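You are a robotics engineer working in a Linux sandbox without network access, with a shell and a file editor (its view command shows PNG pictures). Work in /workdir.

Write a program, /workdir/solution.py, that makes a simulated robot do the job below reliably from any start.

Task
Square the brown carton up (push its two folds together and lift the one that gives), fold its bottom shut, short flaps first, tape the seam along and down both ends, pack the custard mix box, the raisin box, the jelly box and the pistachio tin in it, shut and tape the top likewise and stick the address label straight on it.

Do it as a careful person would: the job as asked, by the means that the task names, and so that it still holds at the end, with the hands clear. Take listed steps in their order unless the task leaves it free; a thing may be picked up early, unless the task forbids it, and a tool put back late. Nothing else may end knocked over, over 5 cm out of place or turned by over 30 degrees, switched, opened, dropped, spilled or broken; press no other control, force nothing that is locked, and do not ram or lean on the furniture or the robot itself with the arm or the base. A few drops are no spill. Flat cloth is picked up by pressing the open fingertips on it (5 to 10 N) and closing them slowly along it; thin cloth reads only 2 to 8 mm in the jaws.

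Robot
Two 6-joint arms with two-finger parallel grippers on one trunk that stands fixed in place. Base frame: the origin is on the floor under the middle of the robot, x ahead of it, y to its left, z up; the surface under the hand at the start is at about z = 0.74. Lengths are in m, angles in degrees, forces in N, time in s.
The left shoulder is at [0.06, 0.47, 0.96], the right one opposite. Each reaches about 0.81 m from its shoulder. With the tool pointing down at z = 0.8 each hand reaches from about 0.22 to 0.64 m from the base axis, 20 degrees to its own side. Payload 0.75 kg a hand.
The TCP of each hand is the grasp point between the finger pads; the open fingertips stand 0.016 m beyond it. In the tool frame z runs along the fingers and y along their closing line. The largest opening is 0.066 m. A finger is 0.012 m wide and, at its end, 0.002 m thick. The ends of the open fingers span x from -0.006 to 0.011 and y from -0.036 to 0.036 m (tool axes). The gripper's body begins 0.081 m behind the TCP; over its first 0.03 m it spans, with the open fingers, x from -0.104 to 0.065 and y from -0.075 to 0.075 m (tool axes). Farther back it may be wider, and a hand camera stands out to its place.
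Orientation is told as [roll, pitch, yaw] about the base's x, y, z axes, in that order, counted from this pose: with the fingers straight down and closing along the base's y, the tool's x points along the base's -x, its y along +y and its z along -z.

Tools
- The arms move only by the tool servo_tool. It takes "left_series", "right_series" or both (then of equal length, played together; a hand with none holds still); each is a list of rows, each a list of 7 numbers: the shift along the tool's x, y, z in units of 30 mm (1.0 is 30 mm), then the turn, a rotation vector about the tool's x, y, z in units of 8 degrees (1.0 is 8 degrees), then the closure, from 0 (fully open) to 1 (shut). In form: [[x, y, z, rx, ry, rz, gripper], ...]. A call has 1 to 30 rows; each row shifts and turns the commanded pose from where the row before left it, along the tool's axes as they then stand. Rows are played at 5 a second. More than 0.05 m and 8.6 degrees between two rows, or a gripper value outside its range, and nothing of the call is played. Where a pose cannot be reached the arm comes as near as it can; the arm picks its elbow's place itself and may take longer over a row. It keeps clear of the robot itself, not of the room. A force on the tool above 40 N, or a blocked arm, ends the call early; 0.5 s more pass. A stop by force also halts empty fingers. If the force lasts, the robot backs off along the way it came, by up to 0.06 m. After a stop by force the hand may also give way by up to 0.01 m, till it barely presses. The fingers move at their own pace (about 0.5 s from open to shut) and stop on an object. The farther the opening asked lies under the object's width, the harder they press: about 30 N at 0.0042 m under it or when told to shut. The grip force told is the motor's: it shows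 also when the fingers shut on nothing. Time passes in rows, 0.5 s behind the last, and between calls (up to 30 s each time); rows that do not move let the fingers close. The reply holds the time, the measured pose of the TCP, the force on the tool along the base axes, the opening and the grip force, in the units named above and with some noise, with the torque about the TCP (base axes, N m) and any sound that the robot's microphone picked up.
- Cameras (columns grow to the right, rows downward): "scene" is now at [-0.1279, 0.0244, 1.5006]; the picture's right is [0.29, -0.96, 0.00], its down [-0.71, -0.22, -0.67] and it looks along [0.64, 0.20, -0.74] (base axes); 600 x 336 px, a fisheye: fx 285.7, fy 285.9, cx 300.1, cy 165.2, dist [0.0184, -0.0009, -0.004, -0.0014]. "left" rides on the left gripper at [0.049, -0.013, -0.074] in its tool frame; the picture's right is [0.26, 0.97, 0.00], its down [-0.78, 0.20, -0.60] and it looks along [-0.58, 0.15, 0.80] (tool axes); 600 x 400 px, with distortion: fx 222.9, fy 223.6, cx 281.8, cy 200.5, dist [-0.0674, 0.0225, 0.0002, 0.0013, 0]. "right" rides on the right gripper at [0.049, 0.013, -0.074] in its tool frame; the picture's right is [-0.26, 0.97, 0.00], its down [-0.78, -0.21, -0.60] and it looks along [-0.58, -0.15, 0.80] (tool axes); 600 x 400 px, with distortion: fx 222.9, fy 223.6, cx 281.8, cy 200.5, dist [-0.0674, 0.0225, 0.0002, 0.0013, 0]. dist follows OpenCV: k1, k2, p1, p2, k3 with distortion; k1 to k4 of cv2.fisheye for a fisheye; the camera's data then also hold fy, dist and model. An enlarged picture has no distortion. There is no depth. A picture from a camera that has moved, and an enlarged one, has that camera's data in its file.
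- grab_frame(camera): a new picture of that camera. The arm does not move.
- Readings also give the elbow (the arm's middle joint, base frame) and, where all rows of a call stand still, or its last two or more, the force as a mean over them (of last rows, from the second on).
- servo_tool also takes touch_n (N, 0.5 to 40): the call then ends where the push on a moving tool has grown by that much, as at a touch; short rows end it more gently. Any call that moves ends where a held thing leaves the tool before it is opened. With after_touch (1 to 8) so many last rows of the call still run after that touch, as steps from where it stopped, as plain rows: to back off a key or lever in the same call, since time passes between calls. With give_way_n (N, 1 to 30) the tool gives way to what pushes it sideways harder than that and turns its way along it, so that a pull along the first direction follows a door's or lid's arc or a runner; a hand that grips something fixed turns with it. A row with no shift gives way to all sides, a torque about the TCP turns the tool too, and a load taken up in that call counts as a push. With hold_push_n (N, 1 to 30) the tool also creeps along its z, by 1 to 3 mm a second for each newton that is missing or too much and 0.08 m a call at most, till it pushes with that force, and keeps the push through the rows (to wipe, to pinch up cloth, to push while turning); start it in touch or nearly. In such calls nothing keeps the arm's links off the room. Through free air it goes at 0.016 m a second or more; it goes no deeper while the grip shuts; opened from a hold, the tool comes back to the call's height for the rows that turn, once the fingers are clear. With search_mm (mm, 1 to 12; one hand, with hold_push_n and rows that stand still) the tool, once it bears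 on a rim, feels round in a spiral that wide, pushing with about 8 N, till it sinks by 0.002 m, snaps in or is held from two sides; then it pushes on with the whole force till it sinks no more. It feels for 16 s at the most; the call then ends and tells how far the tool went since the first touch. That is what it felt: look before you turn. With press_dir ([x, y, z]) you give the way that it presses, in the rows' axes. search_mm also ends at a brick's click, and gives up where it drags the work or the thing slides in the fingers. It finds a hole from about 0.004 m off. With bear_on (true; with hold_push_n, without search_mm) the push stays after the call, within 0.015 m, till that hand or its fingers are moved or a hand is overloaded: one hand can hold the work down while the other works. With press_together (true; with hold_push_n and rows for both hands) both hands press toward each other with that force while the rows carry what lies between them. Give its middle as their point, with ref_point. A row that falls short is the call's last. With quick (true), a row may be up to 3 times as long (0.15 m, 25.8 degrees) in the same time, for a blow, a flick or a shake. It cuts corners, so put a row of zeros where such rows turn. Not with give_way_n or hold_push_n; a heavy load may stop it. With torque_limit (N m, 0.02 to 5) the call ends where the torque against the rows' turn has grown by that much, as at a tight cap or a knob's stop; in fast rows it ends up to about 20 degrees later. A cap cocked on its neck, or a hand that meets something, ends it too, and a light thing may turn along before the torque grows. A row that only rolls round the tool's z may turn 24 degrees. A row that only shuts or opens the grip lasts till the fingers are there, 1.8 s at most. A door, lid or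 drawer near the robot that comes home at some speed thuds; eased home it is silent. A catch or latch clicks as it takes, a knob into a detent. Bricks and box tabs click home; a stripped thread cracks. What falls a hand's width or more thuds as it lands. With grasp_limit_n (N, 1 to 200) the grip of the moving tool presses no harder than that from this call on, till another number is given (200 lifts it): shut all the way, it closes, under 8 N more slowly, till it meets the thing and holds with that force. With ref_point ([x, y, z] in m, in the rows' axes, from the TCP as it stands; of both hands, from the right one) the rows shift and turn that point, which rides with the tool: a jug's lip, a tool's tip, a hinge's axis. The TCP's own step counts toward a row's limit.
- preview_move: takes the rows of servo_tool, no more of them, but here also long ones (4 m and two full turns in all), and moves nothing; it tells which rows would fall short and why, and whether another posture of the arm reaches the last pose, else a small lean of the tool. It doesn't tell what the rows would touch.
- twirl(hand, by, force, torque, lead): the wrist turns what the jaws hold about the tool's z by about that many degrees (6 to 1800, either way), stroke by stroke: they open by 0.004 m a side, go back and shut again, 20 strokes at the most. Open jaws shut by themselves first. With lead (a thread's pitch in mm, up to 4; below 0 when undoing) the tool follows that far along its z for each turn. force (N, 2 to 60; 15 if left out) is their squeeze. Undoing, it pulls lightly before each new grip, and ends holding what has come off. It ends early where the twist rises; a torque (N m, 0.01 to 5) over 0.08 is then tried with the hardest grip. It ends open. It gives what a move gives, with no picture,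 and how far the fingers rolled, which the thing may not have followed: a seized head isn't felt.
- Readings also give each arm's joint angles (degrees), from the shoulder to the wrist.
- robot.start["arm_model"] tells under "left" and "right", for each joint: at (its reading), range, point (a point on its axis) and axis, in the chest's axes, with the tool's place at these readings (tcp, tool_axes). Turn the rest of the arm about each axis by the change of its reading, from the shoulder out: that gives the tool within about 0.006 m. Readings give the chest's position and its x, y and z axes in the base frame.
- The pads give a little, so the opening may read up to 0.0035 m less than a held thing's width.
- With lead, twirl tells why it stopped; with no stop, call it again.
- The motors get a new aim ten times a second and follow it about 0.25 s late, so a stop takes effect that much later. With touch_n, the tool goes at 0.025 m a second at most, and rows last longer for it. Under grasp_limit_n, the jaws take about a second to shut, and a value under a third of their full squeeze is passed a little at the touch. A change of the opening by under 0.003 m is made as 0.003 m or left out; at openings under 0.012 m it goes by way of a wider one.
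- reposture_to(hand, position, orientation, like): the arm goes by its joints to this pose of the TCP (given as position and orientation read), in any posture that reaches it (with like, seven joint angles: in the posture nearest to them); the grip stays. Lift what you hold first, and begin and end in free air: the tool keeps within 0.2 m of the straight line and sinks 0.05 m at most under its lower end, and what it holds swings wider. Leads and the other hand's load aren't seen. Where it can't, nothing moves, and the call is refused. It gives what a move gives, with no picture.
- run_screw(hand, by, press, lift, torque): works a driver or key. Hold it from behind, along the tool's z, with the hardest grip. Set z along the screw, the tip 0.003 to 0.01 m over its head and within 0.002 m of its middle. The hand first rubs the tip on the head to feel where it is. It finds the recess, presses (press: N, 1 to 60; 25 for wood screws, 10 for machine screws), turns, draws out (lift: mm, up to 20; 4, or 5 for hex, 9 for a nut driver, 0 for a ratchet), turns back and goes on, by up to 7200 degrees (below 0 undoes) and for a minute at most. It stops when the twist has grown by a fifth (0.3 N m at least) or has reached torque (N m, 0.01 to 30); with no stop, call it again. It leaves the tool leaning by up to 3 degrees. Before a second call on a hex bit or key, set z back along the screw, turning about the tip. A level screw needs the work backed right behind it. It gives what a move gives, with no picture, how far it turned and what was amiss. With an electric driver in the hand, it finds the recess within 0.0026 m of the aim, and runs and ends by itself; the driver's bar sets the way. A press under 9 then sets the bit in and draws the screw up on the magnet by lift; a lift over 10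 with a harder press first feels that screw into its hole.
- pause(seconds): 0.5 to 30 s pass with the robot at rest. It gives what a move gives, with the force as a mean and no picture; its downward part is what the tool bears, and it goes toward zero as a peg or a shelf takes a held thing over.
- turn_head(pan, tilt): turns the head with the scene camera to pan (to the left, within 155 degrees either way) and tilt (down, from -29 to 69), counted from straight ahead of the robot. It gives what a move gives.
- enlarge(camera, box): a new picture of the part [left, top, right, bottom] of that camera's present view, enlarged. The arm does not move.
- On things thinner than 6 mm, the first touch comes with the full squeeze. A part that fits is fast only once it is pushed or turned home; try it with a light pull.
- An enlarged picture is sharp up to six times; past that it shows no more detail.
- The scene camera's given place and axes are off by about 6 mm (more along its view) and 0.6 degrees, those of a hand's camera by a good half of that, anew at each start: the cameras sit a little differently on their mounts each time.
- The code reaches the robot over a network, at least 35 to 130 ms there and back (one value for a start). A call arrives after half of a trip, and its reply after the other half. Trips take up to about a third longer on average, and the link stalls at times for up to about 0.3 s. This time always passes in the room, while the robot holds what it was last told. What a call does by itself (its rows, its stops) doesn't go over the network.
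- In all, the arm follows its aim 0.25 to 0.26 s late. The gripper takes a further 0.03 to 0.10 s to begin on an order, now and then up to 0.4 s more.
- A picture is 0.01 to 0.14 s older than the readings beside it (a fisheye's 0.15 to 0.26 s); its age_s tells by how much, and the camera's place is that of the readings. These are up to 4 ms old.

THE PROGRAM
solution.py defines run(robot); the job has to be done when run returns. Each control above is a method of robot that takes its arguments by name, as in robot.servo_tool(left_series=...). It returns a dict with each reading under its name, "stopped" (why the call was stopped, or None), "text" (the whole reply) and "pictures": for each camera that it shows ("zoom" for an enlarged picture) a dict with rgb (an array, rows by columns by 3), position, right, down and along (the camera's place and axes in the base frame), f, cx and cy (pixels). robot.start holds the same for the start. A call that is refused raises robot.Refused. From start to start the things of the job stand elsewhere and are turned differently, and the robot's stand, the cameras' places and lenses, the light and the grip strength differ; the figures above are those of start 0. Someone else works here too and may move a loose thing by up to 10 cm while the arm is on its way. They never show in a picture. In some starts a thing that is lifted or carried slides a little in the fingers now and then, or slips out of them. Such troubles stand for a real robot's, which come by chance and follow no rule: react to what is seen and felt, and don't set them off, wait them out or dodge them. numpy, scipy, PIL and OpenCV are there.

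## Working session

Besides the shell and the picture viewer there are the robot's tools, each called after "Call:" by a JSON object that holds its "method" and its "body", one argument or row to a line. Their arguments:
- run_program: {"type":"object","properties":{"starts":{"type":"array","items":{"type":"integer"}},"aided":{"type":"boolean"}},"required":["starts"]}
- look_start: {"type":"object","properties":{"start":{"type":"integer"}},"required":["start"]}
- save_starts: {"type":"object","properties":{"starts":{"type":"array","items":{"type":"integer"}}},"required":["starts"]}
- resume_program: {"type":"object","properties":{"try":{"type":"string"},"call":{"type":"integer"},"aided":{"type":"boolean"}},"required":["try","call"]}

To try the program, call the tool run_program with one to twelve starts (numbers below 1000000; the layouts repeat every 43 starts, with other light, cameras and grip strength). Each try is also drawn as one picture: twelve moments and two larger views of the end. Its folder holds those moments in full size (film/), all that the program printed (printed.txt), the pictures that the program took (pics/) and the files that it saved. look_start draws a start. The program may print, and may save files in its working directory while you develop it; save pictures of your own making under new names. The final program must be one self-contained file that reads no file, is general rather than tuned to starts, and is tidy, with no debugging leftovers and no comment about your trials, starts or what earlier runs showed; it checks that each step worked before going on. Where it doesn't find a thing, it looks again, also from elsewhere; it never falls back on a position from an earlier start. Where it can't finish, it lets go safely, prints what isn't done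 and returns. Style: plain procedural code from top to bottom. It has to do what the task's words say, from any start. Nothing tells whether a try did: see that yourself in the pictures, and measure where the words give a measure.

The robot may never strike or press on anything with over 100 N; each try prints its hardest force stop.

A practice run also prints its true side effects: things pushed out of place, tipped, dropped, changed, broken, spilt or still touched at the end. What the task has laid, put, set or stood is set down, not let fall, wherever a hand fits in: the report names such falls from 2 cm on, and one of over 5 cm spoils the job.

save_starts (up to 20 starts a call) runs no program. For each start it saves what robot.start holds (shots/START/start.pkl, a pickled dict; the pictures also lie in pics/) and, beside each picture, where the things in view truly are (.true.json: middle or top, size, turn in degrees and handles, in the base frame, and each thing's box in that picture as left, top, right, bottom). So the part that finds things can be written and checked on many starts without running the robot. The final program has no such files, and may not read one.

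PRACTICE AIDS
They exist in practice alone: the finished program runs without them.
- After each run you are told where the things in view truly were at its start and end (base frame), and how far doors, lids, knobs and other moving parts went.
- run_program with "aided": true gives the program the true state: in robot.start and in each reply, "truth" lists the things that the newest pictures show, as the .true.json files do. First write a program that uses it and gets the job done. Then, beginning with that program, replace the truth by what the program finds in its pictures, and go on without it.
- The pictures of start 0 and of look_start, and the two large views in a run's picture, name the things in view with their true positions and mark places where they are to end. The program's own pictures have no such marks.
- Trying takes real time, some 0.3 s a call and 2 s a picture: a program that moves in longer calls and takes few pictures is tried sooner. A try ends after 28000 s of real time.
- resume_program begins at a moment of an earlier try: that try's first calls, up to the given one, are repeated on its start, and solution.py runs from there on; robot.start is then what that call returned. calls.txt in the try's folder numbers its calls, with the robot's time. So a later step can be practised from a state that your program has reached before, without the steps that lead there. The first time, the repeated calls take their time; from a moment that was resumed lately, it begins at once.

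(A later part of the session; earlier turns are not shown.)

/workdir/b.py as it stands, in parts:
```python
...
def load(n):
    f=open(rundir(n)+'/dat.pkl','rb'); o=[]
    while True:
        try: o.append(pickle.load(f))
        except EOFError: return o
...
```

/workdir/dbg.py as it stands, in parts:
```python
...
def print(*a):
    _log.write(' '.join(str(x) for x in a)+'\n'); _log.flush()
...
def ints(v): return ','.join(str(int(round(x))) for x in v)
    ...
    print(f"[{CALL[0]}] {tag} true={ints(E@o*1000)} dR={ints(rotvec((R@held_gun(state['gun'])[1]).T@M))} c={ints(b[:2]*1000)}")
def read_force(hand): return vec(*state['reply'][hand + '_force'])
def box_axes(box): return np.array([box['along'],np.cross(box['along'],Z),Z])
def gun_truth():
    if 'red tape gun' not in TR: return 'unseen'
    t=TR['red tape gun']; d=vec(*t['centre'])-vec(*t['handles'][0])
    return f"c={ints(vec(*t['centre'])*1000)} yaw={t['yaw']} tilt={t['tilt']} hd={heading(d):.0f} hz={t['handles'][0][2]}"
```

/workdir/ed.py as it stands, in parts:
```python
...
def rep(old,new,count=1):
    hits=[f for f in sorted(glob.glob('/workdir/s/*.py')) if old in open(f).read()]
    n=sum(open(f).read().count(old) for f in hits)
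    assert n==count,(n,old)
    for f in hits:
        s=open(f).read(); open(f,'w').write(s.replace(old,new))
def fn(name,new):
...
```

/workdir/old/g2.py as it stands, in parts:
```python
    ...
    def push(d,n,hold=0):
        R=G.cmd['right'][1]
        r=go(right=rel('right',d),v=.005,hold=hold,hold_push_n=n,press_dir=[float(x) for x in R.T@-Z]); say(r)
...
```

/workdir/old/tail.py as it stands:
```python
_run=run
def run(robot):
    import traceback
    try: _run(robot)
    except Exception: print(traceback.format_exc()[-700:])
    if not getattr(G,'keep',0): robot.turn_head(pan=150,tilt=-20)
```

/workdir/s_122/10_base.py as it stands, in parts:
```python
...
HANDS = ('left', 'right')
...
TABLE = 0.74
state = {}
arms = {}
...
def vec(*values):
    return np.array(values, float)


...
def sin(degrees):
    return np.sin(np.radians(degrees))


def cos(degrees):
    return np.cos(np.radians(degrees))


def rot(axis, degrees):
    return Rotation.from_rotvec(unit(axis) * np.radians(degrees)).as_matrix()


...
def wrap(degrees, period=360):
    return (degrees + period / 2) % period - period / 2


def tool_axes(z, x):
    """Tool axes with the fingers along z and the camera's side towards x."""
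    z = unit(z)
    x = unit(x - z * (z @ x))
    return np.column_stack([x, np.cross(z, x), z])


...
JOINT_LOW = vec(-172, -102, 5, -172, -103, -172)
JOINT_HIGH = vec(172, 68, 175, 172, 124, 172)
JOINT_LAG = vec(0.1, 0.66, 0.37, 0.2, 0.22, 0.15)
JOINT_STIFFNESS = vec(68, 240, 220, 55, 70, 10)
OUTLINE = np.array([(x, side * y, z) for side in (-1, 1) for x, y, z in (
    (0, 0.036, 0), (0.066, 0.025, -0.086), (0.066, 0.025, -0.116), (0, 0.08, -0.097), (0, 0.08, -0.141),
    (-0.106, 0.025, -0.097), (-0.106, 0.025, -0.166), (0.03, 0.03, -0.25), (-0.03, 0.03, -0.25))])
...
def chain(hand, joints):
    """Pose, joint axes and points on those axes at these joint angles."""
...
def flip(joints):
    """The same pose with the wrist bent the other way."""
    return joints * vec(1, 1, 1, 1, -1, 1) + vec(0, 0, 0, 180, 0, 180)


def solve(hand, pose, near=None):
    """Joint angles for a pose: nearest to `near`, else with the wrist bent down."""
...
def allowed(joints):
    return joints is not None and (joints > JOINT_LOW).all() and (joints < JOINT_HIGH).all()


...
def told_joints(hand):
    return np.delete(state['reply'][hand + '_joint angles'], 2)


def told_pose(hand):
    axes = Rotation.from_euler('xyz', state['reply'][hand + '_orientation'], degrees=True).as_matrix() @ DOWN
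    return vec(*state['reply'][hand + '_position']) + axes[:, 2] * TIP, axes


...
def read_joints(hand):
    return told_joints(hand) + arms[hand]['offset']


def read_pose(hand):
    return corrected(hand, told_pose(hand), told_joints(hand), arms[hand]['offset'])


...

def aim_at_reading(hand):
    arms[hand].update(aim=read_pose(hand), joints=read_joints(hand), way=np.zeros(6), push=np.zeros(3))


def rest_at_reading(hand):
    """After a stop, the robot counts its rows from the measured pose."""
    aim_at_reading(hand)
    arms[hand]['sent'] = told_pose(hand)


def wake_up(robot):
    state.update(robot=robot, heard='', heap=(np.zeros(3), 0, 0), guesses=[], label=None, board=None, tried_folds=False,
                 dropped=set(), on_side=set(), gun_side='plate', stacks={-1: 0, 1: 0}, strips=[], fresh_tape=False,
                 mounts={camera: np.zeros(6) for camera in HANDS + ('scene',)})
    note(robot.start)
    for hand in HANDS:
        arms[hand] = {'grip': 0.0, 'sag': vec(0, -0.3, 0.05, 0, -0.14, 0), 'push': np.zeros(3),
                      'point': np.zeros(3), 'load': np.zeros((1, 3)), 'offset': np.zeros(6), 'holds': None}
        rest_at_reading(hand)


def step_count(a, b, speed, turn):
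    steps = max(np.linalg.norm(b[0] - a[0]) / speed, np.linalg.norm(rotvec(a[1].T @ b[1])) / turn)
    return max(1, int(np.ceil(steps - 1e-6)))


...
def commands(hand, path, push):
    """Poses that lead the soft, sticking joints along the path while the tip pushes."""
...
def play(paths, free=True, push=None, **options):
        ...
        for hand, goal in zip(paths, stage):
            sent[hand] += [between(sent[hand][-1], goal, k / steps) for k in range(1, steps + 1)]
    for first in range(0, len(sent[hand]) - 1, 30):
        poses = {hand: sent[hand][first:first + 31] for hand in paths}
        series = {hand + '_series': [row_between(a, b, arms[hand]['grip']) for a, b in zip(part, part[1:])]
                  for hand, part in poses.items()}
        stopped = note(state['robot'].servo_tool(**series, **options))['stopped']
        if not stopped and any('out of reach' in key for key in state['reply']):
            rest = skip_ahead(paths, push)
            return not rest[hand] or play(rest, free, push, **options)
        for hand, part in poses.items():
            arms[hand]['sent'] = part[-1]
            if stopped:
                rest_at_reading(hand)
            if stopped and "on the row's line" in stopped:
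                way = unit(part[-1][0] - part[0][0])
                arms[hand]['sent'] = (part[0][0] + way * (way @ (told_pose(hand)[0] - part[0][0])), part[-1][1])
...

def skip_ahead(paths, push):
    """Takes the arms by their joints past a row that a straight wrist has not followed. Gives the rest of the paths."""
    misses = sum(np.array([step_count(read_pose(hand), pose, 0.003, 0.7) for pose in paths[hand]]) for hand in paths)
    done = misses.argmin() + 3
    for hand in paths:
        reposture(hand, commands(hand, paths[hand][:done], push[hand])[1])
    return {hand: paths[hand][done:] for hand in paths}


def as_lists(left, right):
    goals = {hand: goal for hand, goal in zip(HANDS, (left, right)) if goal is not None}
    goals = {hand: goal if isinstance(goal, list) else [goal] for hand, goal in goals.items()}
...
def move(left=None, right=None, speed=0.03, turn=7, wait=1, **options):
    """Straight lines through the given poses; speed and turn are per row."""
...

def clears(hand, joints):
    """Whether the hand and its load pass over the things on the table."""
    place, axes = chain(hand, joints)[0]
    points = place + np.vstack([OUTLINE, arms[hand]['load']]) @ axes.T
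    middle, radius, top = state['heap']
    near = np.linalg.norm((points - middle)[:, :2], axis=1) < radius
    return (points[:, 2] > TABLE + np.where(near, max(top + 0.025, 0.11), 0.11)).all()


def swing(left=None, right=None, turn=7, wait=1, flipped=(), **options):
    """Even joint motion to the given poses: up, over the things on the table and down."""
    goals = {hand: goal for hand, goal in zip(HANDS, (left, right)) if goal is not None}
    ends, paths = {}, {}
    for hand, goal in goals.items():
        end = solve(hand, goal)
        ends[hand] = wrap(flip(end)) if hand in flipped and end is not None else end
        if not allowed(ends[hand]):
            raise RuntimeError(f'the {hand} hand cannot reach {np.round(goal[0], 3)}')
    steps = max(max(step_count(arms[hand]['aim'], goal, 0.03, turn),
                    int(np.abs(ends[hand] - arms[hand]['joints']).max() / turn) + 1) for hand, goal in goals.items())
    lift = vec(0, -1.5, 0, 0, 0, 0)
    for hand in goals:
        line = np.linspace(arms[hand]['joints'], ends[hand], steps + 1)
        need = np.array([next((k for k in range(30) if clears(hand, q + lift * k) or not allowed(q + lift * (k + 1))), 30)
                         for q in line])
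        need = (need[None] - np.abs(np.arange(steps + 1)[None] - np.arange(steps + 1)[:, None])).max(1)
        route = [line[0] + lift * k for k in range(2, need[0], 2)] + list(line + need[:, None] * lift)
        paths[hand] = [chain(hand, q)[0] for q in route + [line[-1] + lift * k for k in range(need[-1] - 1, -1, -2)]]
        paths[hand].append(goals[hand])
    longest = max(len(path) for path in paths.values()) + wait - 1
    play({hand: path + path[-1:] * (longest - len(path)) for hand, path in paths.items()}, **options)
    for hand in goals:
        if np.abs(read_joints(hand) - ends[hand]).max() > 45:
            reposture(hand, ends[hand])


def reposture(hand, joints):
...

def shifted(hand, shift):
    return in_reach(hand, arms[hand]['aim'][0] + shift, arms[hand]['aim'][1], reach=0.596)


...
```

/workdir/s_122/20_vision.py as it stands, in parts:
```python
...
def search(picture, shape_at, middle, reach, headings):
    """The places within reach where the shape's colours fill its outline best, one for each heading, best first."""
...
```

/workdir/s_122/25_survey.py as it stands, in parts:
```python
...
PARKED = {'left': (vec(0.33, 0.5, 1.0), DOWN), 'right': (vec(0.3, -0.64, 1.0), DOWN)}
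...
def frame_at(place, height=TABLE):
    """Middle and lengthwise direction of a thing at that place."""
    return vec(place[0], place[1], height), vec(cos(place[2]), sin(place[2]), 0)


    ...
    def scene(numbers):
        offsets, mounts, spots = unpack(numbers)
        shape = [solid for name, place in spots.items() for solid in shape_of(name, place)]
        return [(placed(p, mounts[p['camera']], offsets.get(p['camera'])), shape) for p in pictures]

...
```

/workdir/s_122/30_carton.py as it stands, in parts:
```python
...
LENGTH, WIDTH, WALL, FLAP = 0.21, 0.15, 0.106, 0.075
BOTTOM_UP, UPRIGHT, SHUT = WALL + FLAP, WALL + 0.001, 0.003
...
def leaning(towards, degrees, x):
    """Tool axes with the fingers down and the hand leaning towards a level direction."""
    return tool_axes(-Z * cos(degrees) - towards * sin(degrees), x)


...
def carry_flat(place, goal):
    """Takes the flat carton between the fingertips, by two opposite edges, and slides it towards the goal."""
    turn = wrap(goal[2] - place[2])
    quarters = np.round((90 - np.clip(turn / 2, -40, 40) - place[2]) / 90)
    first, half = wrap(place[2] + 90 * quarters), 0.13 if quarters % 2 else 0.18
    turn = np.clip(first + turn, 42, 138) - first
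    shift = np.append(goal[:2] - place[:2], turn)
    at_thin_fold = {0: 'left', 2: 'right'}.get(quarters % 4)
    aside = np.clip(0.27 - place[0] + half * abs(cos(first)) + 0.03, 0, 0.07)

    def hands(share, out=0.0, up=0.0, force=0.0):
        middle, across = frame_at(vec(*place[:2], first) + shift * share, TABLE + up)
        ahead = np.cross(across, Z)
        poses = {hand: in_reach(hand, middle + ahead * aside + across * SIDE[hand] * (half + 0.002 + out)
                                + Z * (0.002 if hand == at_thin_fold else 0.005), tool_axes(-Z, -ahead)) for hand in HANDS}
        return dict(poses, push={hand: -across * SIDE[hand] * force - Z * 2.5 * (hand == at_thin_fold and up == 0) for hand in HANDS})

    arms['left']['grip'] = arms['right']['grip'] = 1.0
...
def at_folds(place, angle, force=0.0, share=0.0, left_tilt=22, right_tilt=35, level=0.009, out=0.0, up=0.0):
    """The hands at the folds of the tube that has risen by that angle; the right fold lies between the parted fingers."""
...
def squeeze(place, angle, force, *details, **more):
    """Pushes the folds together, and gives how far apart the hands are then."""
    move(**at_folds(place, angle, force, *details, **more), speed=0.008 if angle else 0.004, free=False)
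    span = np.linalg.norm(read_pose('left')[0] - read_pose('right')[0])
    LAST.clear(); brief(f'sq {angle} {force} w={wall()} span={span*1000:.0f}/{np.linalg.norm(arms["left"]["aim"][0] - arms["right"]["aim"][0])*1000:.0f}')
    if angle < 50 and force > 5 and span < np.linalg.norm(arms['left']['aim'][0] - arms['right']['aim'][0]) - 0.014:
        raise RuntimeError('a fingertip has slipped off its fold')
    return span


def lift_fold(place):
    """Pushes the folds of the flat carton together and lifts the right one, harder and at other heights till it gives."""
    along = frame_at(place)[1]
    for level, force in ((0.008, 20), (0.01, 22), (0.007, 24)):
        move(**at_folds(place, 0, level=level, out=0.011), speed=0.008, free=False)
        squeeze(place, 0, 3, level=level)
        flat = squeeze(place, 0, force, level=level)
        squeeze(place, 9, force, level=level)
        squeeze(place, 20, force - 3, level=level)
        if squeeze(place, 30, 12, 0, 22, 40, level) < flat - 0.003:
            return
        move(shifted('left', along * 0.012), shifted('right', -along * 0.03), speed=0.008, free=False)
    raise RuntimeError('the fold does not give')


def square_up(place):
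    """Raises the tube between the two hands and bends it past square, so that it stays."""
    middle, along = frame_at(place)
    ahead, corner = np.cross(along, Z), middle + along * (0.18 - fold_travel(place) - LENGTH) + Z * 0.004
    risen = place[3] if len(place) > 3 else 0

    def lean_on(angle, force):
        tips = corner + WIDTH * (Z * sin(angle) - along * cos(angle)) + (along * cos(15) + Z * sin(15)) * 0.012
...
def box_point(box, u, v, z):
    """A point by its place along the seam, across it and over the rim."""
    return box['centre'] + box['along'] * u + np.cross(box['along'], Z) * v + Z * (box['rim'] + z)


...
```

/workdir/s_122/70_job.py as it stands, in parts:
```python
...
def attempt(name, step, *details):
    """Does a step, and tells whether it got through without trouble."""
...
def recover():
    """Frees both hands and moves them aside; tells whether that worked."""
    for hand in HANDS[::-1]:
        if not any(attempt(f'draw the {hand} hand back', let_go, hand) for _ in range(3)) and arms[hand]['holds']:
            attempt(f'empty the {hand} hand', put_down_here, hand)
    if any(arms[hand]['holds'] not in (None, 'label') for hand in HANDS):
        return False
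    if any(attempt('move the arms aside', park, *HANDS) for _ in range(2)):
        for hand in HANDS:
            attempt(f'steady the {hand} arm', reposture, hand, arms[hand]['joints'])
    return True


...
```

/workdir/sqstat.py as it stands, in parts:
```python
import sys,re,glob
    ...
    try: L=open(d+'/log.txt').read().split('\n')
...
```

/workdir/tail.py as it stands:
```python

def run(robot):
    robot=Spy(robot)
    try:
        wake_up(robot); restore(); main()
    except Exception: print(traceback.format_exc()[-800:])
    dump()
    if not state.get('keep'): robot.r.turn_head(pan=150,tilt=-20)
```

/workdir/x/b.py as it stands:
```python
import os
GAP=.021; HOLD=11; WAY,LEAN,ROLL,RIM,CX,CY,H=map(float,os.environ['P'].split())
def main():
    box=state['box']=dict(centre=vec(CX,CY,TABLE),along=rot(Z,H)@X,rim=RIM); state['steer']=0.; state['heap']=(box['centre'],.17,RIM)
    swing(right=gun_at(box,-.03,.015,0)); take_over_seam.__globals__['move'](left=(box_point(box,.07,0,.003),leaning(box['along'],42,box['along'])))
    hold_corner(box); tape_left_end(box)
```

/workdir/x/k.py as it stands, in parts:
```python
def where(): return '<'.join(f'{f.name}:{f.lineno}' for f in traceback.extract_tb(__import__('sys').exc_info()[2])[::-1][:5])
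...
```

```bash
cd /workdir && cat $(ls -d runs/*_start34 | tail -1)/log.txt | cut -c1-420
```

```text
155 -0.12 0.004 left hand would fall short: row 9, 10, 11, 12, 13, 14, 15, 16, 17, 18, 19, 20, 21, 22, 23 (row 9: the arm would meet the robot's body; short by 0.004 m and 0.0 degrees; no clear posture reaches the last pose from here)
    tip [ 0.25  -0.12   0.744] outline ['218,-105,739', '194,-153,834', '192,-148,864', '172,-70,829', '170,-62,872']
155 -0.12 0.06 left hand would fall short: row 12, 13, 14, 15, 16, 17, 18, 19, 20, 21, 22, 23 (row 12: the arm would meet the robot's body; short by 0.005 m and 1.0 degrees; no clear posture reaches the last pose from here)
    tip [ 0.22 -0.12  0.8 ] outline ['211,-177,895', '210,-172,925', '187,-105,796', '166,-156,890', '165,-151,920', '144,-72,888', '142,-66,931']
155 -0.12 0.12 every row is in reach
155 -0.05 0.004 left hand would fall short: row 11, 12, 13, 14, 15, 16, 17, 18, 19, 20, 21, 22, 23 (row 11: the arm would meet the robot's body; short by 0.01 m and 0.0 degrees; no clear posture reaches the last pose from here)
    tip [ 0.23  -0.05   0.744] outline ['225,-120,830', '225,-120,860', '197,-35,744', '179,-99,830', '179,-99,860', '157,-16,841', '157,-16,885']
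155 -0.05 0.06 left hand would fall short: row 13, 14, 15, 16, 17, 18, 19, 20, 21, 22, 23 (row 13: the arm would meet the robot's body; short by 0.012 m and 0.0 degrees; no clear posture reaches the last pose from here)
    tip [ 0.21 -0.05  0.8 ] outline ['205,-120,886', '205,-120,916', '177,-35,800', '159,-99,886', '159,-99,916', '137,-16,897', '137,-16,941']
155 -0.05 0.12 every row is in reach
135 -0.12 0.004 left hand would fall short: row 10, 11, 12, 13, 14, 15, 16, 17, 18, 19, 20, 21, 22, 23 (row 10: the arm would meet the robot's body; short by 0.004 m and 0.0 degrees; no clear posture reaches the last pose from here)
    tip [ 0.24  -0.12   0.744] outline ['206,-169,838', '205,-164,867', '215,-95,738', '171,-135,830', '170,-130,860', '179,-48,827', '177,-41,871']
135 -0.12 0.06 left hand would fall short: row 13, 14, 15, 16, 17, 18, 19, 20, 21, 22, 23 (row 13: the arm would meet the robot's body; short by 0.01 m and 1.0 degrees; no clear posture reaches the last pose from here)
    tip [ 0.21 -0.12  0.8 ] outline ['178,-172,893', '177,-168,923', '185,-95,796', '143,-137,887', '142,-133,917', '150,-51,886', '149,-45,930']
135 -0.12 0.12 every row is in reach
135 -0.05 0.004 left hand would fall short: row 11, 12, 13, 14, 15, 16, 17, 18, 19, 20, 21, 22, 23 (row 11: the arm would meet the robot's body; short by 0.008 m and 0.0 degrees; no clear posture reaches the last pose from here)
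    tip [ 0.23  -0.05   0.744] outline ['201,-114,830', '201,-114,860', '205,-25,744', '166,-79,830', '166,-79,860', '173,7,841', '173,7,885']
135 -0.05 0.06 left hand would fall short: row 13, 14, 15, 16, 17, 18, 19, 20, 21, 22, 23 (row 13: the arm would meet the robot's body; short by 0.007 m and 0.0 degrees; no clear posture reaches the last pose from here)
    tip [ 0.21 -0.05  0.8 ] outline ['181,-114,886', '181,-114,916', '185,-25,800', '146,-79,886', '146,-79,916', '153,7,897', '153,7,941']
135 -0.05 0.12 every row is in reach
90 -0.12 0.004 left hand would fall short: row 14, 15, 16, 17, 18, 19, 20, 21, 22, 23 (row 14: the arm would meet the robot's body; short by 0.006 m and 1.0 degrees; no clear posture reaches the last pose from here)
    tip [ 0.2   -0.12   0.744] outline ['200,-156,748', '132,-135,830', '131,-131,860', '197,-188,850', '196,-183,893', '200,-84,740', '132,-85,825', '131,-82,854', '197,-29,831', '196,-24,874']
90 -0.12 0.06 left hand would fall short: row 16, 17, 18, 19, 20, 21, 22, 23 (row 16: the arm would meet the robot's body; short by 0.011 m and 0.0 degrees; no clear posture reaches the last pose from here)
    tip [ 0.18 -0.12  0.8 ] outline ['180,-156,804', '112,-135,887', '111,-131,917', '178,-188,906', '176,-183,950', '180,-84,796', '112,-85,881', '111,-81,911', '178,-29,887', '177,-24,930']
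90 -0.12 0.12 every row is in reach
90 -0.05 0.004 left hand would fall short: row 14, 15, 16, 17, 18, 19, 20, 21, 22, 23 (row 14: the arm would meet the robot's body; short by 0.004 m and 0.0 degrees; no clear posture reaches the last pose from here)
    tip [ 0.2   -0.05   0.744] outline ['200,-86,744', '134,-75,830', '134,-75,860', '200,-130,841', '200,-130,885', '200,-14,744', '134,-25,830', '134,-25,860', '200,30,841', '200,30,885']
90 -0.05 0.06 left hand would fall short: row 16, 17, 18, 19, 20, 21, 22, 23 (row 16: the arm would meet the robot's body; short by 0.009 m and 0.0 degrees; no clear posture reaches the last pose from here)
    tip [ 0.18 -0.05  0.8 ] outline ['180,-86,800', '114,-75,886', '114,-75,916', '180,-130,897', '180,-130,941', '180,-14,800', '114,-25,886', '114,-25,916', '180,30,897', '180,30,941']
90 -0.05 0.12 every row is in reach
```

```bash
cd /workdir && python3 -c "
import json,glob
f=glob.glob('shots/0/**/*scene.true.json',recursive=True)[0]
for t in json.load(open(f)) if isinstance(json.load(open(f)),list) else json.load(open(f))['things']:
    if 'carton' in t['name']: print({k:v for k,v in t.items() if k in('name','centre','size','yaw')})
"; sed -n 1,175p s/50_pack.py | grep -n 'def ' ; grep -n 'def stroke' -A22 s/*.py | cut -c1-190
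```

```text
{'name': 'brown carton inside', 'size': [0.198, 0.138], 'yaw': -94.0}
{'name': 'brown carton left wall', 'centre': [0.348, -0.099, 0.748]}
{'name': 'brown carton left bottom flap', 'centre': [0.26, -0.093, 0.748]}
{'name': 'brown carton front bottom flap', 'centre': [0.255, -0.123, 0.742]}
{'name': 'brown carton left top flap', 'centre': [0.435, -0.105, 0.748]}
{'name': 'brown carton front top flap', 'centre': [0.437, -0.135, 0.742]}
{'name': 'brown carton back wall', 'centre': [0.336, -0.279, 0.751]}
{'name': 'brown carton back bottom flap', 'centre': [0.244, -0.272, 0.751]}
{'name': 'brown carton back top flap', 'centre': [0.427, -0.285, 0.751]}
7:def hits_carton(pose):
15:def roomiest(hand, poses):
17:    def room(pose):
25:def goods_grip(name, numbers, side, lean):
30:def draw_clear(name, numbers):
32:    def tips(numbers, up=0.0):
49:def take_goods(hand, name, numbers, lean):
51:    def shape_at(numbers):
54:    def grip(numbers):
59:    def look_again(numbers):
97:def set_down(hand, pose, height):
118:def hand_over(hand, name):
126:def is_packed(box, name, foot):
136:def find_dropped(name):
138:    def shape_at(numbers):
141:    def fits(on_side):
151:def pack(name):
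s/40_tape.py:292:def stroke(start, shift):
s/40_tape.py-293-    """Presses the right hand's shut fingertips on a point and draws them along."""
s/40_tape.py-294-    def tips(point, up=0.0):
s/40_tape.py-295-        return in_reach('right', point + Z * up, leaning(unit(shift), 18, -X))
s/40_tape.py-296-
s/40_tape.py-297-    arms['right']['grip'] = 1.0
s/40_tape.py-298-    swing(right=tips(start, 0.13))
s/40_tape.py-299-    move(right=tips(start, 0.015), speed=0.015)
s/40_tape.py-300-    settle('right')
s/40_tape.py-301-    move(right=tips(start), speed=0.008, free=False, push={'right': -Z * 11})
s/40_tape.py-302-    move(right=tips(start + shift), speed=0.008, free=False, push={'right': unit(shift) * 5 - Z * 11})
s/40_tape.py-303-    move(right=tips(start + shift, 0.1), speed=0.015)
s/40_tape.py-304-
s/40_tape.py-305-
s/40_tape.py-306-def right_fallen_gun():
s/40_tape.py-307-    """Where the gun has slipped out, topples it, drags it clear and turns it over till it lies ready on its plate."""
s/40_tape.py-308-    for _ in range(8):
s/40_tape.py-309-        if 'tape gun' in state['places']:
s/40_tape.py-310-            return
s/40_tape.py-311-        place = find_fallen_gun()
s/40_tape.py-312-        print('FALLEN', CALL[0], state['gun_side'], np.round(place, 3), gun_truth())
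s/40_tape.py-313-        (middle, along), reel = frame_at(place), lying_gun(place)[0][1]
s/40_tape.py-314-        top = vec(*reel.mean(0)[:2], reel[:, 2].max())
```

```bash
cd /workdir && cat runs/123_start39/printed.txt | cut -c1-200 | head -14; sed -n '694,706p' runs/123_start39/calls.txt; cat > x/pv.py <<'E'
def main():
    print('joints',told_joints('left'),told_pose('left')[0],told_pose('left')[1][:,2],'right',told_joints('right'))
    print(state['reply']['text'][:900])
    print('solve', solve('left',read_pose('left'),read_joints('left')))
    for sh in (Z*0.01,Z*0.03,-read_pose('left')[1][:,2]*0.01,-read_pose('left')[1][:,2]*0.03):
        print(sh, solve('left',shifted('left',sh),read_joints('left')))
    q=read_joints('left')
    for name,j in (('lift',q+vec(0,-10,0,0,0,0)),('park',solve('left',PARKED['left']))):
        try:
            reposture('left',j); print(name,'ok',told_joints('left'))
        except Exception as e: print(name,e)
E
./b.py k,pv
```

```text
Trouble while trying to turn the carton over: the carton has not tipped over
Trouble while trying to pack the jelly box: a move was stopped in row 4 (left hand): the held thing left the tool; the commanded pose is now the measured one
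Trouble while trying to shut and tape the top: it found no way there; nothing moved
Trouble while trying to draw the left hand back: the left hand cannot reach [ 0.182 -0.149  0.884]
Trouble while trying to draw the left hand back: the left hand cannot reach [ 0.182 -0.149  0.884]
Trouble while trying to draw the left hand back: the left hand cannot reach [ 0.181 -0.149  0.884]
Trouble while trying to move the arms aside: the left hand cannot reach [ 0.182 -0.153  0.917]
Trouble while trying to move the arms aside: the left hand cannot reach [ 0.182 -0.153  0.917]
Trouble while trying to shut and tape the top: the left hand cannot reach [ 0.182 -0.153  0.917]
Trouble while trying to draw the left hand back: the left hand cannot reach [ 0.181 -0.15   0.883]
Trouble while trying to draw the left hand back: the left hand cannot reach [ 0.181 -0.15   0.883]
Trouble while trying to draw the left hand back: the left hand cannot reach [ 0.181 -0.15   0.883]
Trouble while trying to move the arms aside: the left hand cannot reach [ 0.182 -0.153  0.915]
Trouble while trying to move the arms aside: the left hand cannot reach [ 0.182 -0.153  0.915]
694 1118.0 s grab_frame
695 1118.9 s servo_tool
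696 1119.9 s servo_tool
697 1120.0 s grab_frame
698 1122.6 s servo_tool
699 1125.6 s servo_tool
700 1126.4 s servo_tool
701 1127.3 s servo_tool
702 1129.1 s servo_tool
703 1130.1 s servo_tool
704 1130.8 s servo_tool
705 1131.6 s servo_tool
706 1132.3 s servo_tool
```

Call:
{"method": "resume_program", "body": {
  "try": "123_start39",
  "call": 699,
  "aided": true
}}

```text
start 39: the program ran to its end; ended at 1134 s after 3 calls; force stops 0; side effects: kit carton left top is still touched; kit carton right top is still touched; picture: runs/126_start39/film.png
truly, at the start (base frame, m): brown carton middle [0.408, -0.151, 0.742], turned -98.0 degrees; custard mix box middle [0.321, 0.077, 0.771], turned -84.0 degrees; brown carton inside top [0.361, -0.144, 0.818], turned -98.0 degrees; raisin box middle [0.431, 0.078, 0.765], turned -84.0 degrees; jelly box middle [0.425, 0.197, 0.764], turned 0.0 degrees; pistachio tin middle [0.314, 0.201, 0.771], turned -87.0 degrees; address label middle [0.652, 0.111, 0.815], turned -76.0 degrees; brown carton left bottom flap middle [0.326, -0.109, 0.748], turned to 0.0 degrees (shut 90.0, open 0.0); brown carton front bottom flap middle [0.318, -0.138, 0.742], turned to 0.0 degrees (shut 90.0, open 0.0); brown carton left wall middle [0.413, -0.122, 0.748], turned to 2.0 degrees (shut 90.0, open 0.0); brown carton left top flap middle [0.499, -0.134, 0.748], turned to 0.0 degrees (shut 90.0, open 0.0); brown carton back bottom flap middle [0.296, -0.286, 0.751], turned to 0.0 degrees (shut 90.0, open 0.0); brown carton front top flap middle [0.498, -0.165, 0.742], turned to 0.0 degrees (shut 90.0, open 0.0); brown carton back wall middle [0.386, -0.3, 0.751], turned to 178.0 degrees (shut 90.0, open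 0.0); goods board middle [0.378, 0.135, 0.745], turned -87.0 degrees; brown carton back top flap middle [0.476, -0.313, 0.751], turned to 0.0 degrees (shut 90.0, open 0.0)
truly, at the end (base frame, m): brown carton middle [0.432, -0.147, 0.795], turned -57.0 degrees; custard mix box middle [0.393, -0.226, 0.768], turned -57.0 degrees; brown carton inside top [0.367, -0.188, 0.748], turned -57.0 degrees; raisin box middle [0.343, -0.15, 0.805], turned 123.0 degrees; jelly box middle [0.391, -0.225, 0.803], turned -57.0 degrees; pistachio tin middle [0.339, -0.146, 0.769], turned 130.0 degrees; address label middle [0.652, 0.111, 0.815], turned -76.0 degrees; brown carton front top flap middle [0.439, -0.142, 0.885], turned to -13.4 degrees (shut 90.0, open 0.0); brown carton left top flap middle [0.33, -0.13, 0.84], turned to 95.9 degrees (shut 90.0, open 0.0); brown carton right top flap middle [0.404, -0.246, 0.841], turned to 95.5 degrees (shut 90.0, open 0.0); brown carton front bottom flap middle [0.4, -0.167, 0.742], turned to 90.0 degrees (shut 90.0, open 0.0); brown carton back wall middle [0.302, -0.23, 0.795], turned to 89.9 degrees (shut 90.0, open 0.0); brown carton left wall middle [0.309, -0.098, 0.795], turned to 90.1 degrees (shut 90.0, open 0.0); brown carton back top flap middle [0.287, -0.239, 0.882], turned to -27.6 degrees (shut 90.0, open 0.0); brown carton right wall middle [0.425, -0.278, 0.795], turned to 90.1 degrees (shut 90.0, open 0.0); brown carton left bottom flap middle [0.33, -0.131, 0.745], turned to 89.7 degrees (shut 90.0, open 0.0)
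truly, parts that move: brown carton left bottom flap turns from 90 (shut) to 0 (open) degrees: 0 at the start, 0 to 105.9 on the way, 89.7 at the end; brown carton front bottom flap turns from 90 (shut) to 0 (open) degrees: 0 at the start, -2 to 90.3 on the way, 90 at the end; brown carton left wall turns from 90 (shut) to 0 (open) degrees: 2 at the start, 2 to 135 on the way, 90.1 at the end; brown carton left top flap turns from 90 (shut) to 0 (open) degrees: 0 at the start, -12 to 98.3 on the way, 95.9 at the end; brown carton back bottom flap turns from 90 (shut) to 0 (open) degrees: 0 at the start, -11.3 to 90.3 on the way, 90 at the end; brown carton front top flap turns from 90 (shut) to 0 (open) degrees: 0 at the start, -27.5 to 1.7 on the way, -13.4 at the end; brown carton back wall turns from 90 (shut) to 0 (open) degrees: 178 at the start, 45 to 178 on the way, 89.9 at the end; brown carton back top flap turns from 90 (shut) to 0 (open) degrees: 0 at the start, -50.4 to 10 on the way, -27.6 at the end
```

```bash
cd /workdir && cat $(ls -d runs/*_start39 | tail -1)/log.txt | cut -c1-420
```

```text
joints [  78.2   32.5   96.7 -173.3    8.9   71.7] [ 0.193  -0.1458  0.8822] [ 0.1938 -0.8401 -0.5066] right [43.6 26.3 93.6 -2.9 59.8  9.6]
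time_s: 1125.6
left_position: [0.1899, -0.1324, 0.8903]
left_orientation: [59.0, 10.4, -173.2]
left_force: [-7.3, 2.3, 1.3]
left_torque: [-0.02, 0.63, 0.52]
left_finger_gap: 0.0661
left_finger_force: 0.0
left_joint angles: [78.2, 32.5, 0.0, 96.7, -173.3, 8.9, 71.7]
left_elbow: [0.103, 0.2631, 1.181]
left hand out of reach, approached as far as the arm can: row 12 (row 12: joint 4 at its end (1 is at the shoulder); short by 0.008 m and 8.0 degrees)
right_position: [0.39, -0.1675, 0.8536]
right_orientation: [-2.4, -0.7, 35.4]
right_force: [-1.5, -4.3, 3.3]
right_torque: [0.02, -0.11, -0.01]
right_finger_gap: 0.0658
right_finger_force: 0.1
right_joint angles: [43.6, 26.3, 0.0, 93.6, -2.9, 59.8, 9.6]
right_elbow: [0.1948, -0.342, 1.2031]
left joints allow a turn about the tool's z of: [240.0, -100.0]
chest position: [-0.0, 0.0, 0.96]
chest axes: [[1.0, 0.0, 0.0001], [0.0, 1.0, 0.0], [-0.0001
solve [  78.1498   32.4387   96.7375 -173.5532    8.79     72.1204]
[0.   0.   0.01] [  78.1498   31.2694   96.5091 -172.3471    7.4027   70.9023]
[0.   0.   0.03] [  78.1498   29.0404   95.8639 -167.5646    4.5701   66.0951]
[-0.0019  0.0084  0.0051] [  78.1724   30.5853   99.0011 -173.7166    9.1995   72.3003]
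[-0.0058  0.0252  0.0152] [  78.2203   26.8902  103.3336 -173.8784    9.8371   72.4957]
lift ok [  78.2   24.5   96.7 -173.     8.8   71. ]
park ok [ -6.3 -14.8 115.3  -0.1  80.1  -6.5]
```

```bash
cd /workdir && cat > x/pv.py <<'E'
def main():
    box=dict(centre=vec(0.367,-0.188,TABLE),along=vec(cos(123),sin(123),0),rim=UPRIGHT); along=box['along']; ahead=np.cross(along,Z)
    def pinch(angle, back=0.0):
        up = Z * cos(angle) + ahead * sin(angle)
        fingers = -up * cos(75) - along * sin(75)
        return box_point(box, 0.064, -WIDTH / 2 - 0.002, 0) + up * 0.046 - fingers * back, tool_axes(fingers, -up)
    aside = rot(Z, 4) @ along
    st=(box_point(box, LENGTH/2-0.045+0.09, -0.03, 0.05), leaning(aside, 55, -aside))
    q0=solve('left',st); q1=wrap(flip(solve('left',pinch(-27.6,0.08)))); print(q0,q1,pinch(-27.6,0.08)[0])
    line=np.linspace(q0,q1,int(np.abs(q1-q0).max()/7)+2)
    for q in line: print(ints(q),ints(chain('left',q)[0][0]*1000))
    k=np.argmin([np.linalg.norm(chain('left',q)[0][0]-read_pose('left')[0]) for q in line]); k=np.argmax(line[:,4]<-3)
    for j in range(k,len(line)):
        try:
            reposture('left',line[j]); print(j,'ok',told_joints('left')); return
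        except Exception as e: print(j,e)
    reposture('left',read_joints('left')+vec(0,-8,0,0,0,0))
    for j in range(k,len(line)):
        try:
            reposture('left',line[j]+vec(0,-8,0,0,0,0)); print(j,'lifted ok',told_joints('left')); return
        except Exception as e: print(j,e)
E
./b.py k,pv
```

```text
(no output)
```

Call:
{"method": "resume_program", "body": {
  "try": "123_start39",
  "call": 699,
  "aided": true
}}

```text
start 39: the program ran to its end; ended at 1132 s after 2 calls; force stops 0; side effects: kit carton left top is still touched; kit carton right top is still touched; picture: runs/127_start39/film.png
truly, at the start (base frame, m): brown carton middle [0.408, -0.151, 0.742], turned -98.0 degrees; custard mix box middle [0.321, 0.077, 0.771], turned -84.0 degrees; brown carton inside top [0.361, -0.144, 0.818], turned -98.0 degrees; raisin box middle [0.431, 0.078, 0.765], turned -84.0 degrees; jelly box middle [0.425, 0.197, 0.764], turned 0.0 degrees; pistachio tin middle [0.314, 0.201, 0.771], turned -87.0 degrees; address label middle [0.652, 0.111, 0.815], turned -76.0 degrees; brown carton left bottom flap middle [0.326, -0.109, 0.748], turned to 0.0 degrees (shut 90.0, open 0.0); brown carton front bottom flap middle [0.318, -0.138, 0.742], turned to 0.0 degrees (shut 90.0, open 0.0); brown carton left wall middle [0.413, -0.122, 0.748], turned to 2.0 degrees (shut 90.0, open 0.0); brown carton left top flap middle [0.499, -0.134, 0.748], turned to 0.0 degrees (shut 90.0, open 0.0); brown carton back bottom flap middle [0.296, -0.286, 0.751], turned to 0.0 degrees (shut 90.0, open 0.0); brown carton front top flap middle [0.498, -0.165, 0.742], turned to 0.0 degrees (shut 90.0, open 0.0); brown carton back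 wall middle [0.386, -0.3, 0.751], turned to 178.0 degrees (shut 90.0, open 0.0); goods board middle [0.378, 0.135, 0.745], turned -87.0 degrees; brown carton back top flap middle [0.476, -0.313, 0.751], turned to 0.0 degrees (shut 90.0, open 0.0)
truly, at the end (base frame, m): brown carton middle [0.432, -0.147, 0.795], turned -57.0 degrees; custard mix box middle [0.393, -0.226, 0.768], turned -57.0 degrees; brown carton inside top [0.367, -0.188, 0.748], turned -57.0 degrees; raisin box middle [0.343, -0.15, 0.805], turned 123.0 degrees; jelly box middle [0.391, -0.225, 0.803], turned -57.0 degrees; pistachio tin middle [0.339, -0.146, 0.769], turned 130.0 degrees; brown carton front top flap middle [0.439, -0.142, 0.885], turned to -13.4 degrees (shut 90.0, open 0.0); brown carton left top flap middle [0.33, -0.13, 0.84], turned to 95.9 degrees (shut 90.0, open 0.0); brown carton right top flap middle [0.404, -0.246, 0.841], turned to 95.5 degrees (shut 90.0, open 0.0); brown carton front bottom flap middle [0.4, -0.167, 0.742], turned to 90.0 degrees (shut 90.0, open 0.0); brown carton back wall middle [0.302, -0.23, 0.795], turned to 89.9 degrees (shut 90.0, open 0.0); brown carton left wall middle [0.309, -0.098, 0.795], turned to 90.1 degrees (shut 90.0, open 0.0); brown carton back top flap middle [0.287, -0.239, 0.882], turned to -27.6 degrees (shut 90.0, open 0.0); brown carton right wall middle [0.425, -0.278, 0.795], turned to 90.1 degrees (shut 90.0, open 0.0); brown carton left bottom flap middle [0.33, -0.131, 0.745], turned to 89.7 degrees (shut 90.0, open 0.0); brown carton back bottom flap middle [0.334, -0.209, 0.742], turned to 90.0 degrees (shut 90.0, open 0.0)
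truly, parts that move: brown carton left bottom flap turns from 90 (shut) to 0 (open) degrees: 0 at the start, 0 to 89.7 on the way, 89.7 at the end; brown carton front bottom flap turns from 90 (shut) to 0 (open) degrees: 0 at the start, 0 to 90 on the way, 90 at the end; brown carton left wall turns from 90 (shut) to 0 (open) degrees: 2 at the start, 2 to 90.1 on the way, 90.1 at the end; brown carton left top flap turns from 90 (shut) to 0 (open) degrees: 0 at the start, 0 to 95.9 on the way, 95.9 at the end; brown carton back bottom flap turns from 90 (shut) to 0 (open) degrees: 0 at the start, 0 to 90 on the way, 90 at the end; brown carton front top flap turns from 90 (shut) to 0 (open) degrees: 0 at the start, -13.4 to 0 on the way, -13.4 at the end; brown carton back wall turns from 90 (shut) to 0 (open) degrees: 178 at the start, 89.9 to 178 on the way, 89.9 at the end; brown carton back top flap turns from 90 (shut) to 0 (open) degrees: 0 at the start, -27.6 to 0 on the way, -27.6 at the end
```

```bash
cd /workdir && cat $(ls -d runs/*_start39 | tail -1)/log.txt | cut -c1-200
```

```text
[ 77.0338  25.2053 102.8995 -91.775   19.4984 -73.7696] [ 89.4249  36.049   98.8152  59.3263 -46.0426 -67.202 ] [ 0.1996 -0.1283  0.9061]
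77,25,103,-92,19,-74 260,-79,897
78,26,103,-85,17,-73 244,-81,885
78,26,103,-78,14,-73 227,-85,876
79,27,102,-71,11,-73 210,-90,869
79,27,102,-64,8,-73 193,-95,864
80,28,102,-57,5,-72 177,-101,862
80,28,102,-51,2,-72 162,-108,862
81,29,102,-44,-1,-72 149,-116,864
82,29,101,-37,-4,-71 138,-123,868
82,30,101,-30,-7,-71 129,-131,873
83,30,101,-23,-10,-71 123,-138,879
83,31,101,-16,-13,-70 119,-145,885
84,31,101,-9,-16,-70 118,-152,892
84,32,100,-2,-19,-70 119,-157,899
85,32,100,4,-22,-70 122,-161,905
85,33,100,11,-25,-69 128,-164,911
86,33,100,18,-28,-69 136,-165,915
87,34,100,25,-31,-69 145,-164,918
87,34,100,32,-34,-68 155,-161,919
88,35,99,39,-37,-68 166,-156,919
88,35,99,46,-40,-68 178,-149,916
89,36,99,52,-43,-68 189,-140,912
89,36,99,59,-46,-67 200,-128,906
8 ok [ 78.   30.4 100.4 -41.6  -3.8 -68.4]
```

```bash
cd /workdir && cat > /tmp/e.py <<'E'
from ed import *
rep("""def aim_at_reading(hand):""","""def read_force(hand):
    return vec(*state['reply'][hand + '_force'])


def aim_at_reading(hand):""")
rep("board=None, tried_folds=False,\n                 dropped=set(),","board=None, tried_folds=False,\n                 fold_level=0.009, dropped=set(),")
rep("JOINT_STIFFNESS = vec(68, 240, 220, 55, 70, 10)\n","JOINT_STIFFNESS = vec(68, 240, 220, 55, 70, 10)\nLIFT = vec(0, -1.5, 0, 0, 0, 0)\n")
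fn('skip_ahead','''def skip_ahead(paths, push):
    """Takes the arms by their joints past a row that a straight wrist has not followed. Gives the rest of the paths."""
    misses = sum(np.array([step_count(read_pose(hand), pose, 0.003, 0.7) for pose in paths[hand]]) for hand in paths)
    done = misses.argmin() + 3
    goals = {hand: commands(hand, paths[hand][:done], push[hand])[1] for hand in paths}
    for hand in paths:
        rest_at_reading(hand)
    for hand in paths:
        reposture(hand, goals[hand])
    return {hand: paths[hand][done:] for hand in paths}
''')
fn('clears','''def clears(hand, joints):
    """Whether the hand and its load pass over the things on the table and over the robot's platform."""
    place, axes = chain(hand, joints)[0]
    points = place + np.vstack([OUTLINE, arms[hand]['load']]) @ axes.T
    middle, radius, top = state['heap']
    near = np.linalg.norm((points - middle)[:, :2], axis=1) < radius
    return (points[:, 2] > TABLE + np.maximum(near * (top + 0.025), np.where(points[:, 0] < 0.19, 0.145, 0.11))).all()
''')
rep("""    lift = vec(0, -1.5, 0, 0, 0, 0)
    for hand in goals:
        line""","""    for hand in goals:
        line""")
rep("if clears(hand, q + lift * k) or not allowed(q + lift * (k + 1))","if clears(hand, q + LIFT * k) or not allowed(q + LIFT * (k + 1))")
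rep("[line[0] + lift * k for k in range(2, need[0], 2)] + list(line + need[:, None] * lift)","[line[0] + LIFT * k for k in range(2, need[0], 2)] + list(line + need[:, None] * LIFT)")
rep("[line[-1] + lift * k for","[line[-1] + LIFT * k for")
rep("""def shifted(hand, shift):""",'''def lift_by_joints(hand):
    """Raises the arm at its shoulder, and takes its joints off their ends."""
    reposture(hand, np.clip(read_joints(hand) + LIFT * 6, JOINT_LOW + 8, JOINT_HIGH - 8))


def shifted(hand, shift):''')
rep("""        if not any(attempt(f'draw the {hand} hand back', let_go, hand) for _ in range(3)) and arms[hand]['holds']:
            attempt(f'empty the {hand} hand', put_down_here, hand)
""","""        if not any(attempt(f'draw the {hand} hand back', let_go, hand) for _ in range(3)):
            attempt(f'free the {hand} hand', put_down_here if arms[hand]['holds'] else lift_by_joints, hand)
""")
rep("""    quarters = np.round((90 - np.clip(turn / 2, -40, 40) - place[2]) / 90)
    first, half = wrap(place[2] + 90 * quarters), 0.13 if quarters % 2 else 0.18
    turn =""","""    for lead in (np.clip(turn / 2, -40, 40), 0):
        quarters = np.round((90 - lead - place[2]) / 90)
        first, half = wrap(place[2] + 90 * quarters), 0.13 if quarters % 2 else 0.18
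        aside = max(0.3 - place[0] + half * abs(cos(first)), 0) / sin(first)    # Keeps the hands off the robot's platform.
        if aside < 0.13:
            break
    aside, half = min(aside, 0.09), half - 0.003 * (aside > 0.055)
    turn =""")
rep("    aside = np.clip(0.27 - place[0] + half * abs(cos(first)) + 0.03, 0, 0.07)\n","")
rep("""(0.002 if hand == at_thin_fold else 0.005), tool_axes(-Z, -ahead)) for hand in HANDS}""","""(0.002 if hand == at_thin_fold else 0.005), tool_axes(-Z, -ahead), reach=0.565) for hand in HANDS}""")
fn('lift_fold','''def lift_fold(place):
    """Pushes the folds of the flat carton together and lifts the right one, harder and at other heights till it gives.

    A finger that slips over the fold takes it lower the next time, one that lifts the whole carton takes it higher.
    """
    along = frame_at(place)[1]
    for most in (20, 22, 24):
        level = np.clip(state['fold_level'], 0.006, 0.014)
        state['fold_level'] = level - 0.002
        move(**at_folds(place, 0, level=level, out=0.011), speed=0.008, free=False)
        squeeze(place, 0, 3, level=level)
        squeeze(place, 0, 14, level=level)
        force = min(most, 51 - max(np.linalg.norm(read_force(hand)) for hand in HANDS))
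        flat = squeeze(place, 0, force, level=level)
        state['fold_level'] = level + 0.002
        if squeeze(place, 9, force, level=level) > flat - 0.0035:
            squeeze(place, 20, force - 3, level=level)
            if squeeze(place, 30, 12, 0, 22, 40, level) < flat - 0.003:
                return
        move(shifted('left', along * 0.012), shifted('right', -along * 0.03), speed=0.008, free=False)
    raise RuntimeError('the fold does not give')
''')
E
PYTHONPATH=.:$PYTHONPATH python3 /tmp/e.py && sed -i '/^def read_force/d' dbg.py && sed -i "s/brief(f'sq {angle} {force} w/brief(f'sq {angle} {force:.0f} w/" s/30_carton.py && echo "def main(): stages(0,3)" > x/s3.py && cat > /tmp/t.py <<'E'
import re,glob,sys
exec(open('/workdir/sqstat.py').read().split('for d in')[0])
E
python3 sqstat.py 110 120 121 95 | cut -c1-170 | awk '{print}' | grep -v 'w2 ' | python3 -c "
import sys,re
d=[]
for l in sys.stdin:
    m=re.search(r'F\d+:\S+ (\d+) \| 9:w\d+ (\d+)',l)
    if m: d.append(int(m[2])-int(m[1]))
print(sorted(d))"; ./b.py k,s3
```

```text
[-1, -1, -1, -1, -1, -1, -1, -1, -1, -1, -1, -1, -1, -1, -1, -1, -1, -1, -1, 0, 0, 0, 0, 0, 0, 0, 0, 0, 0]
```

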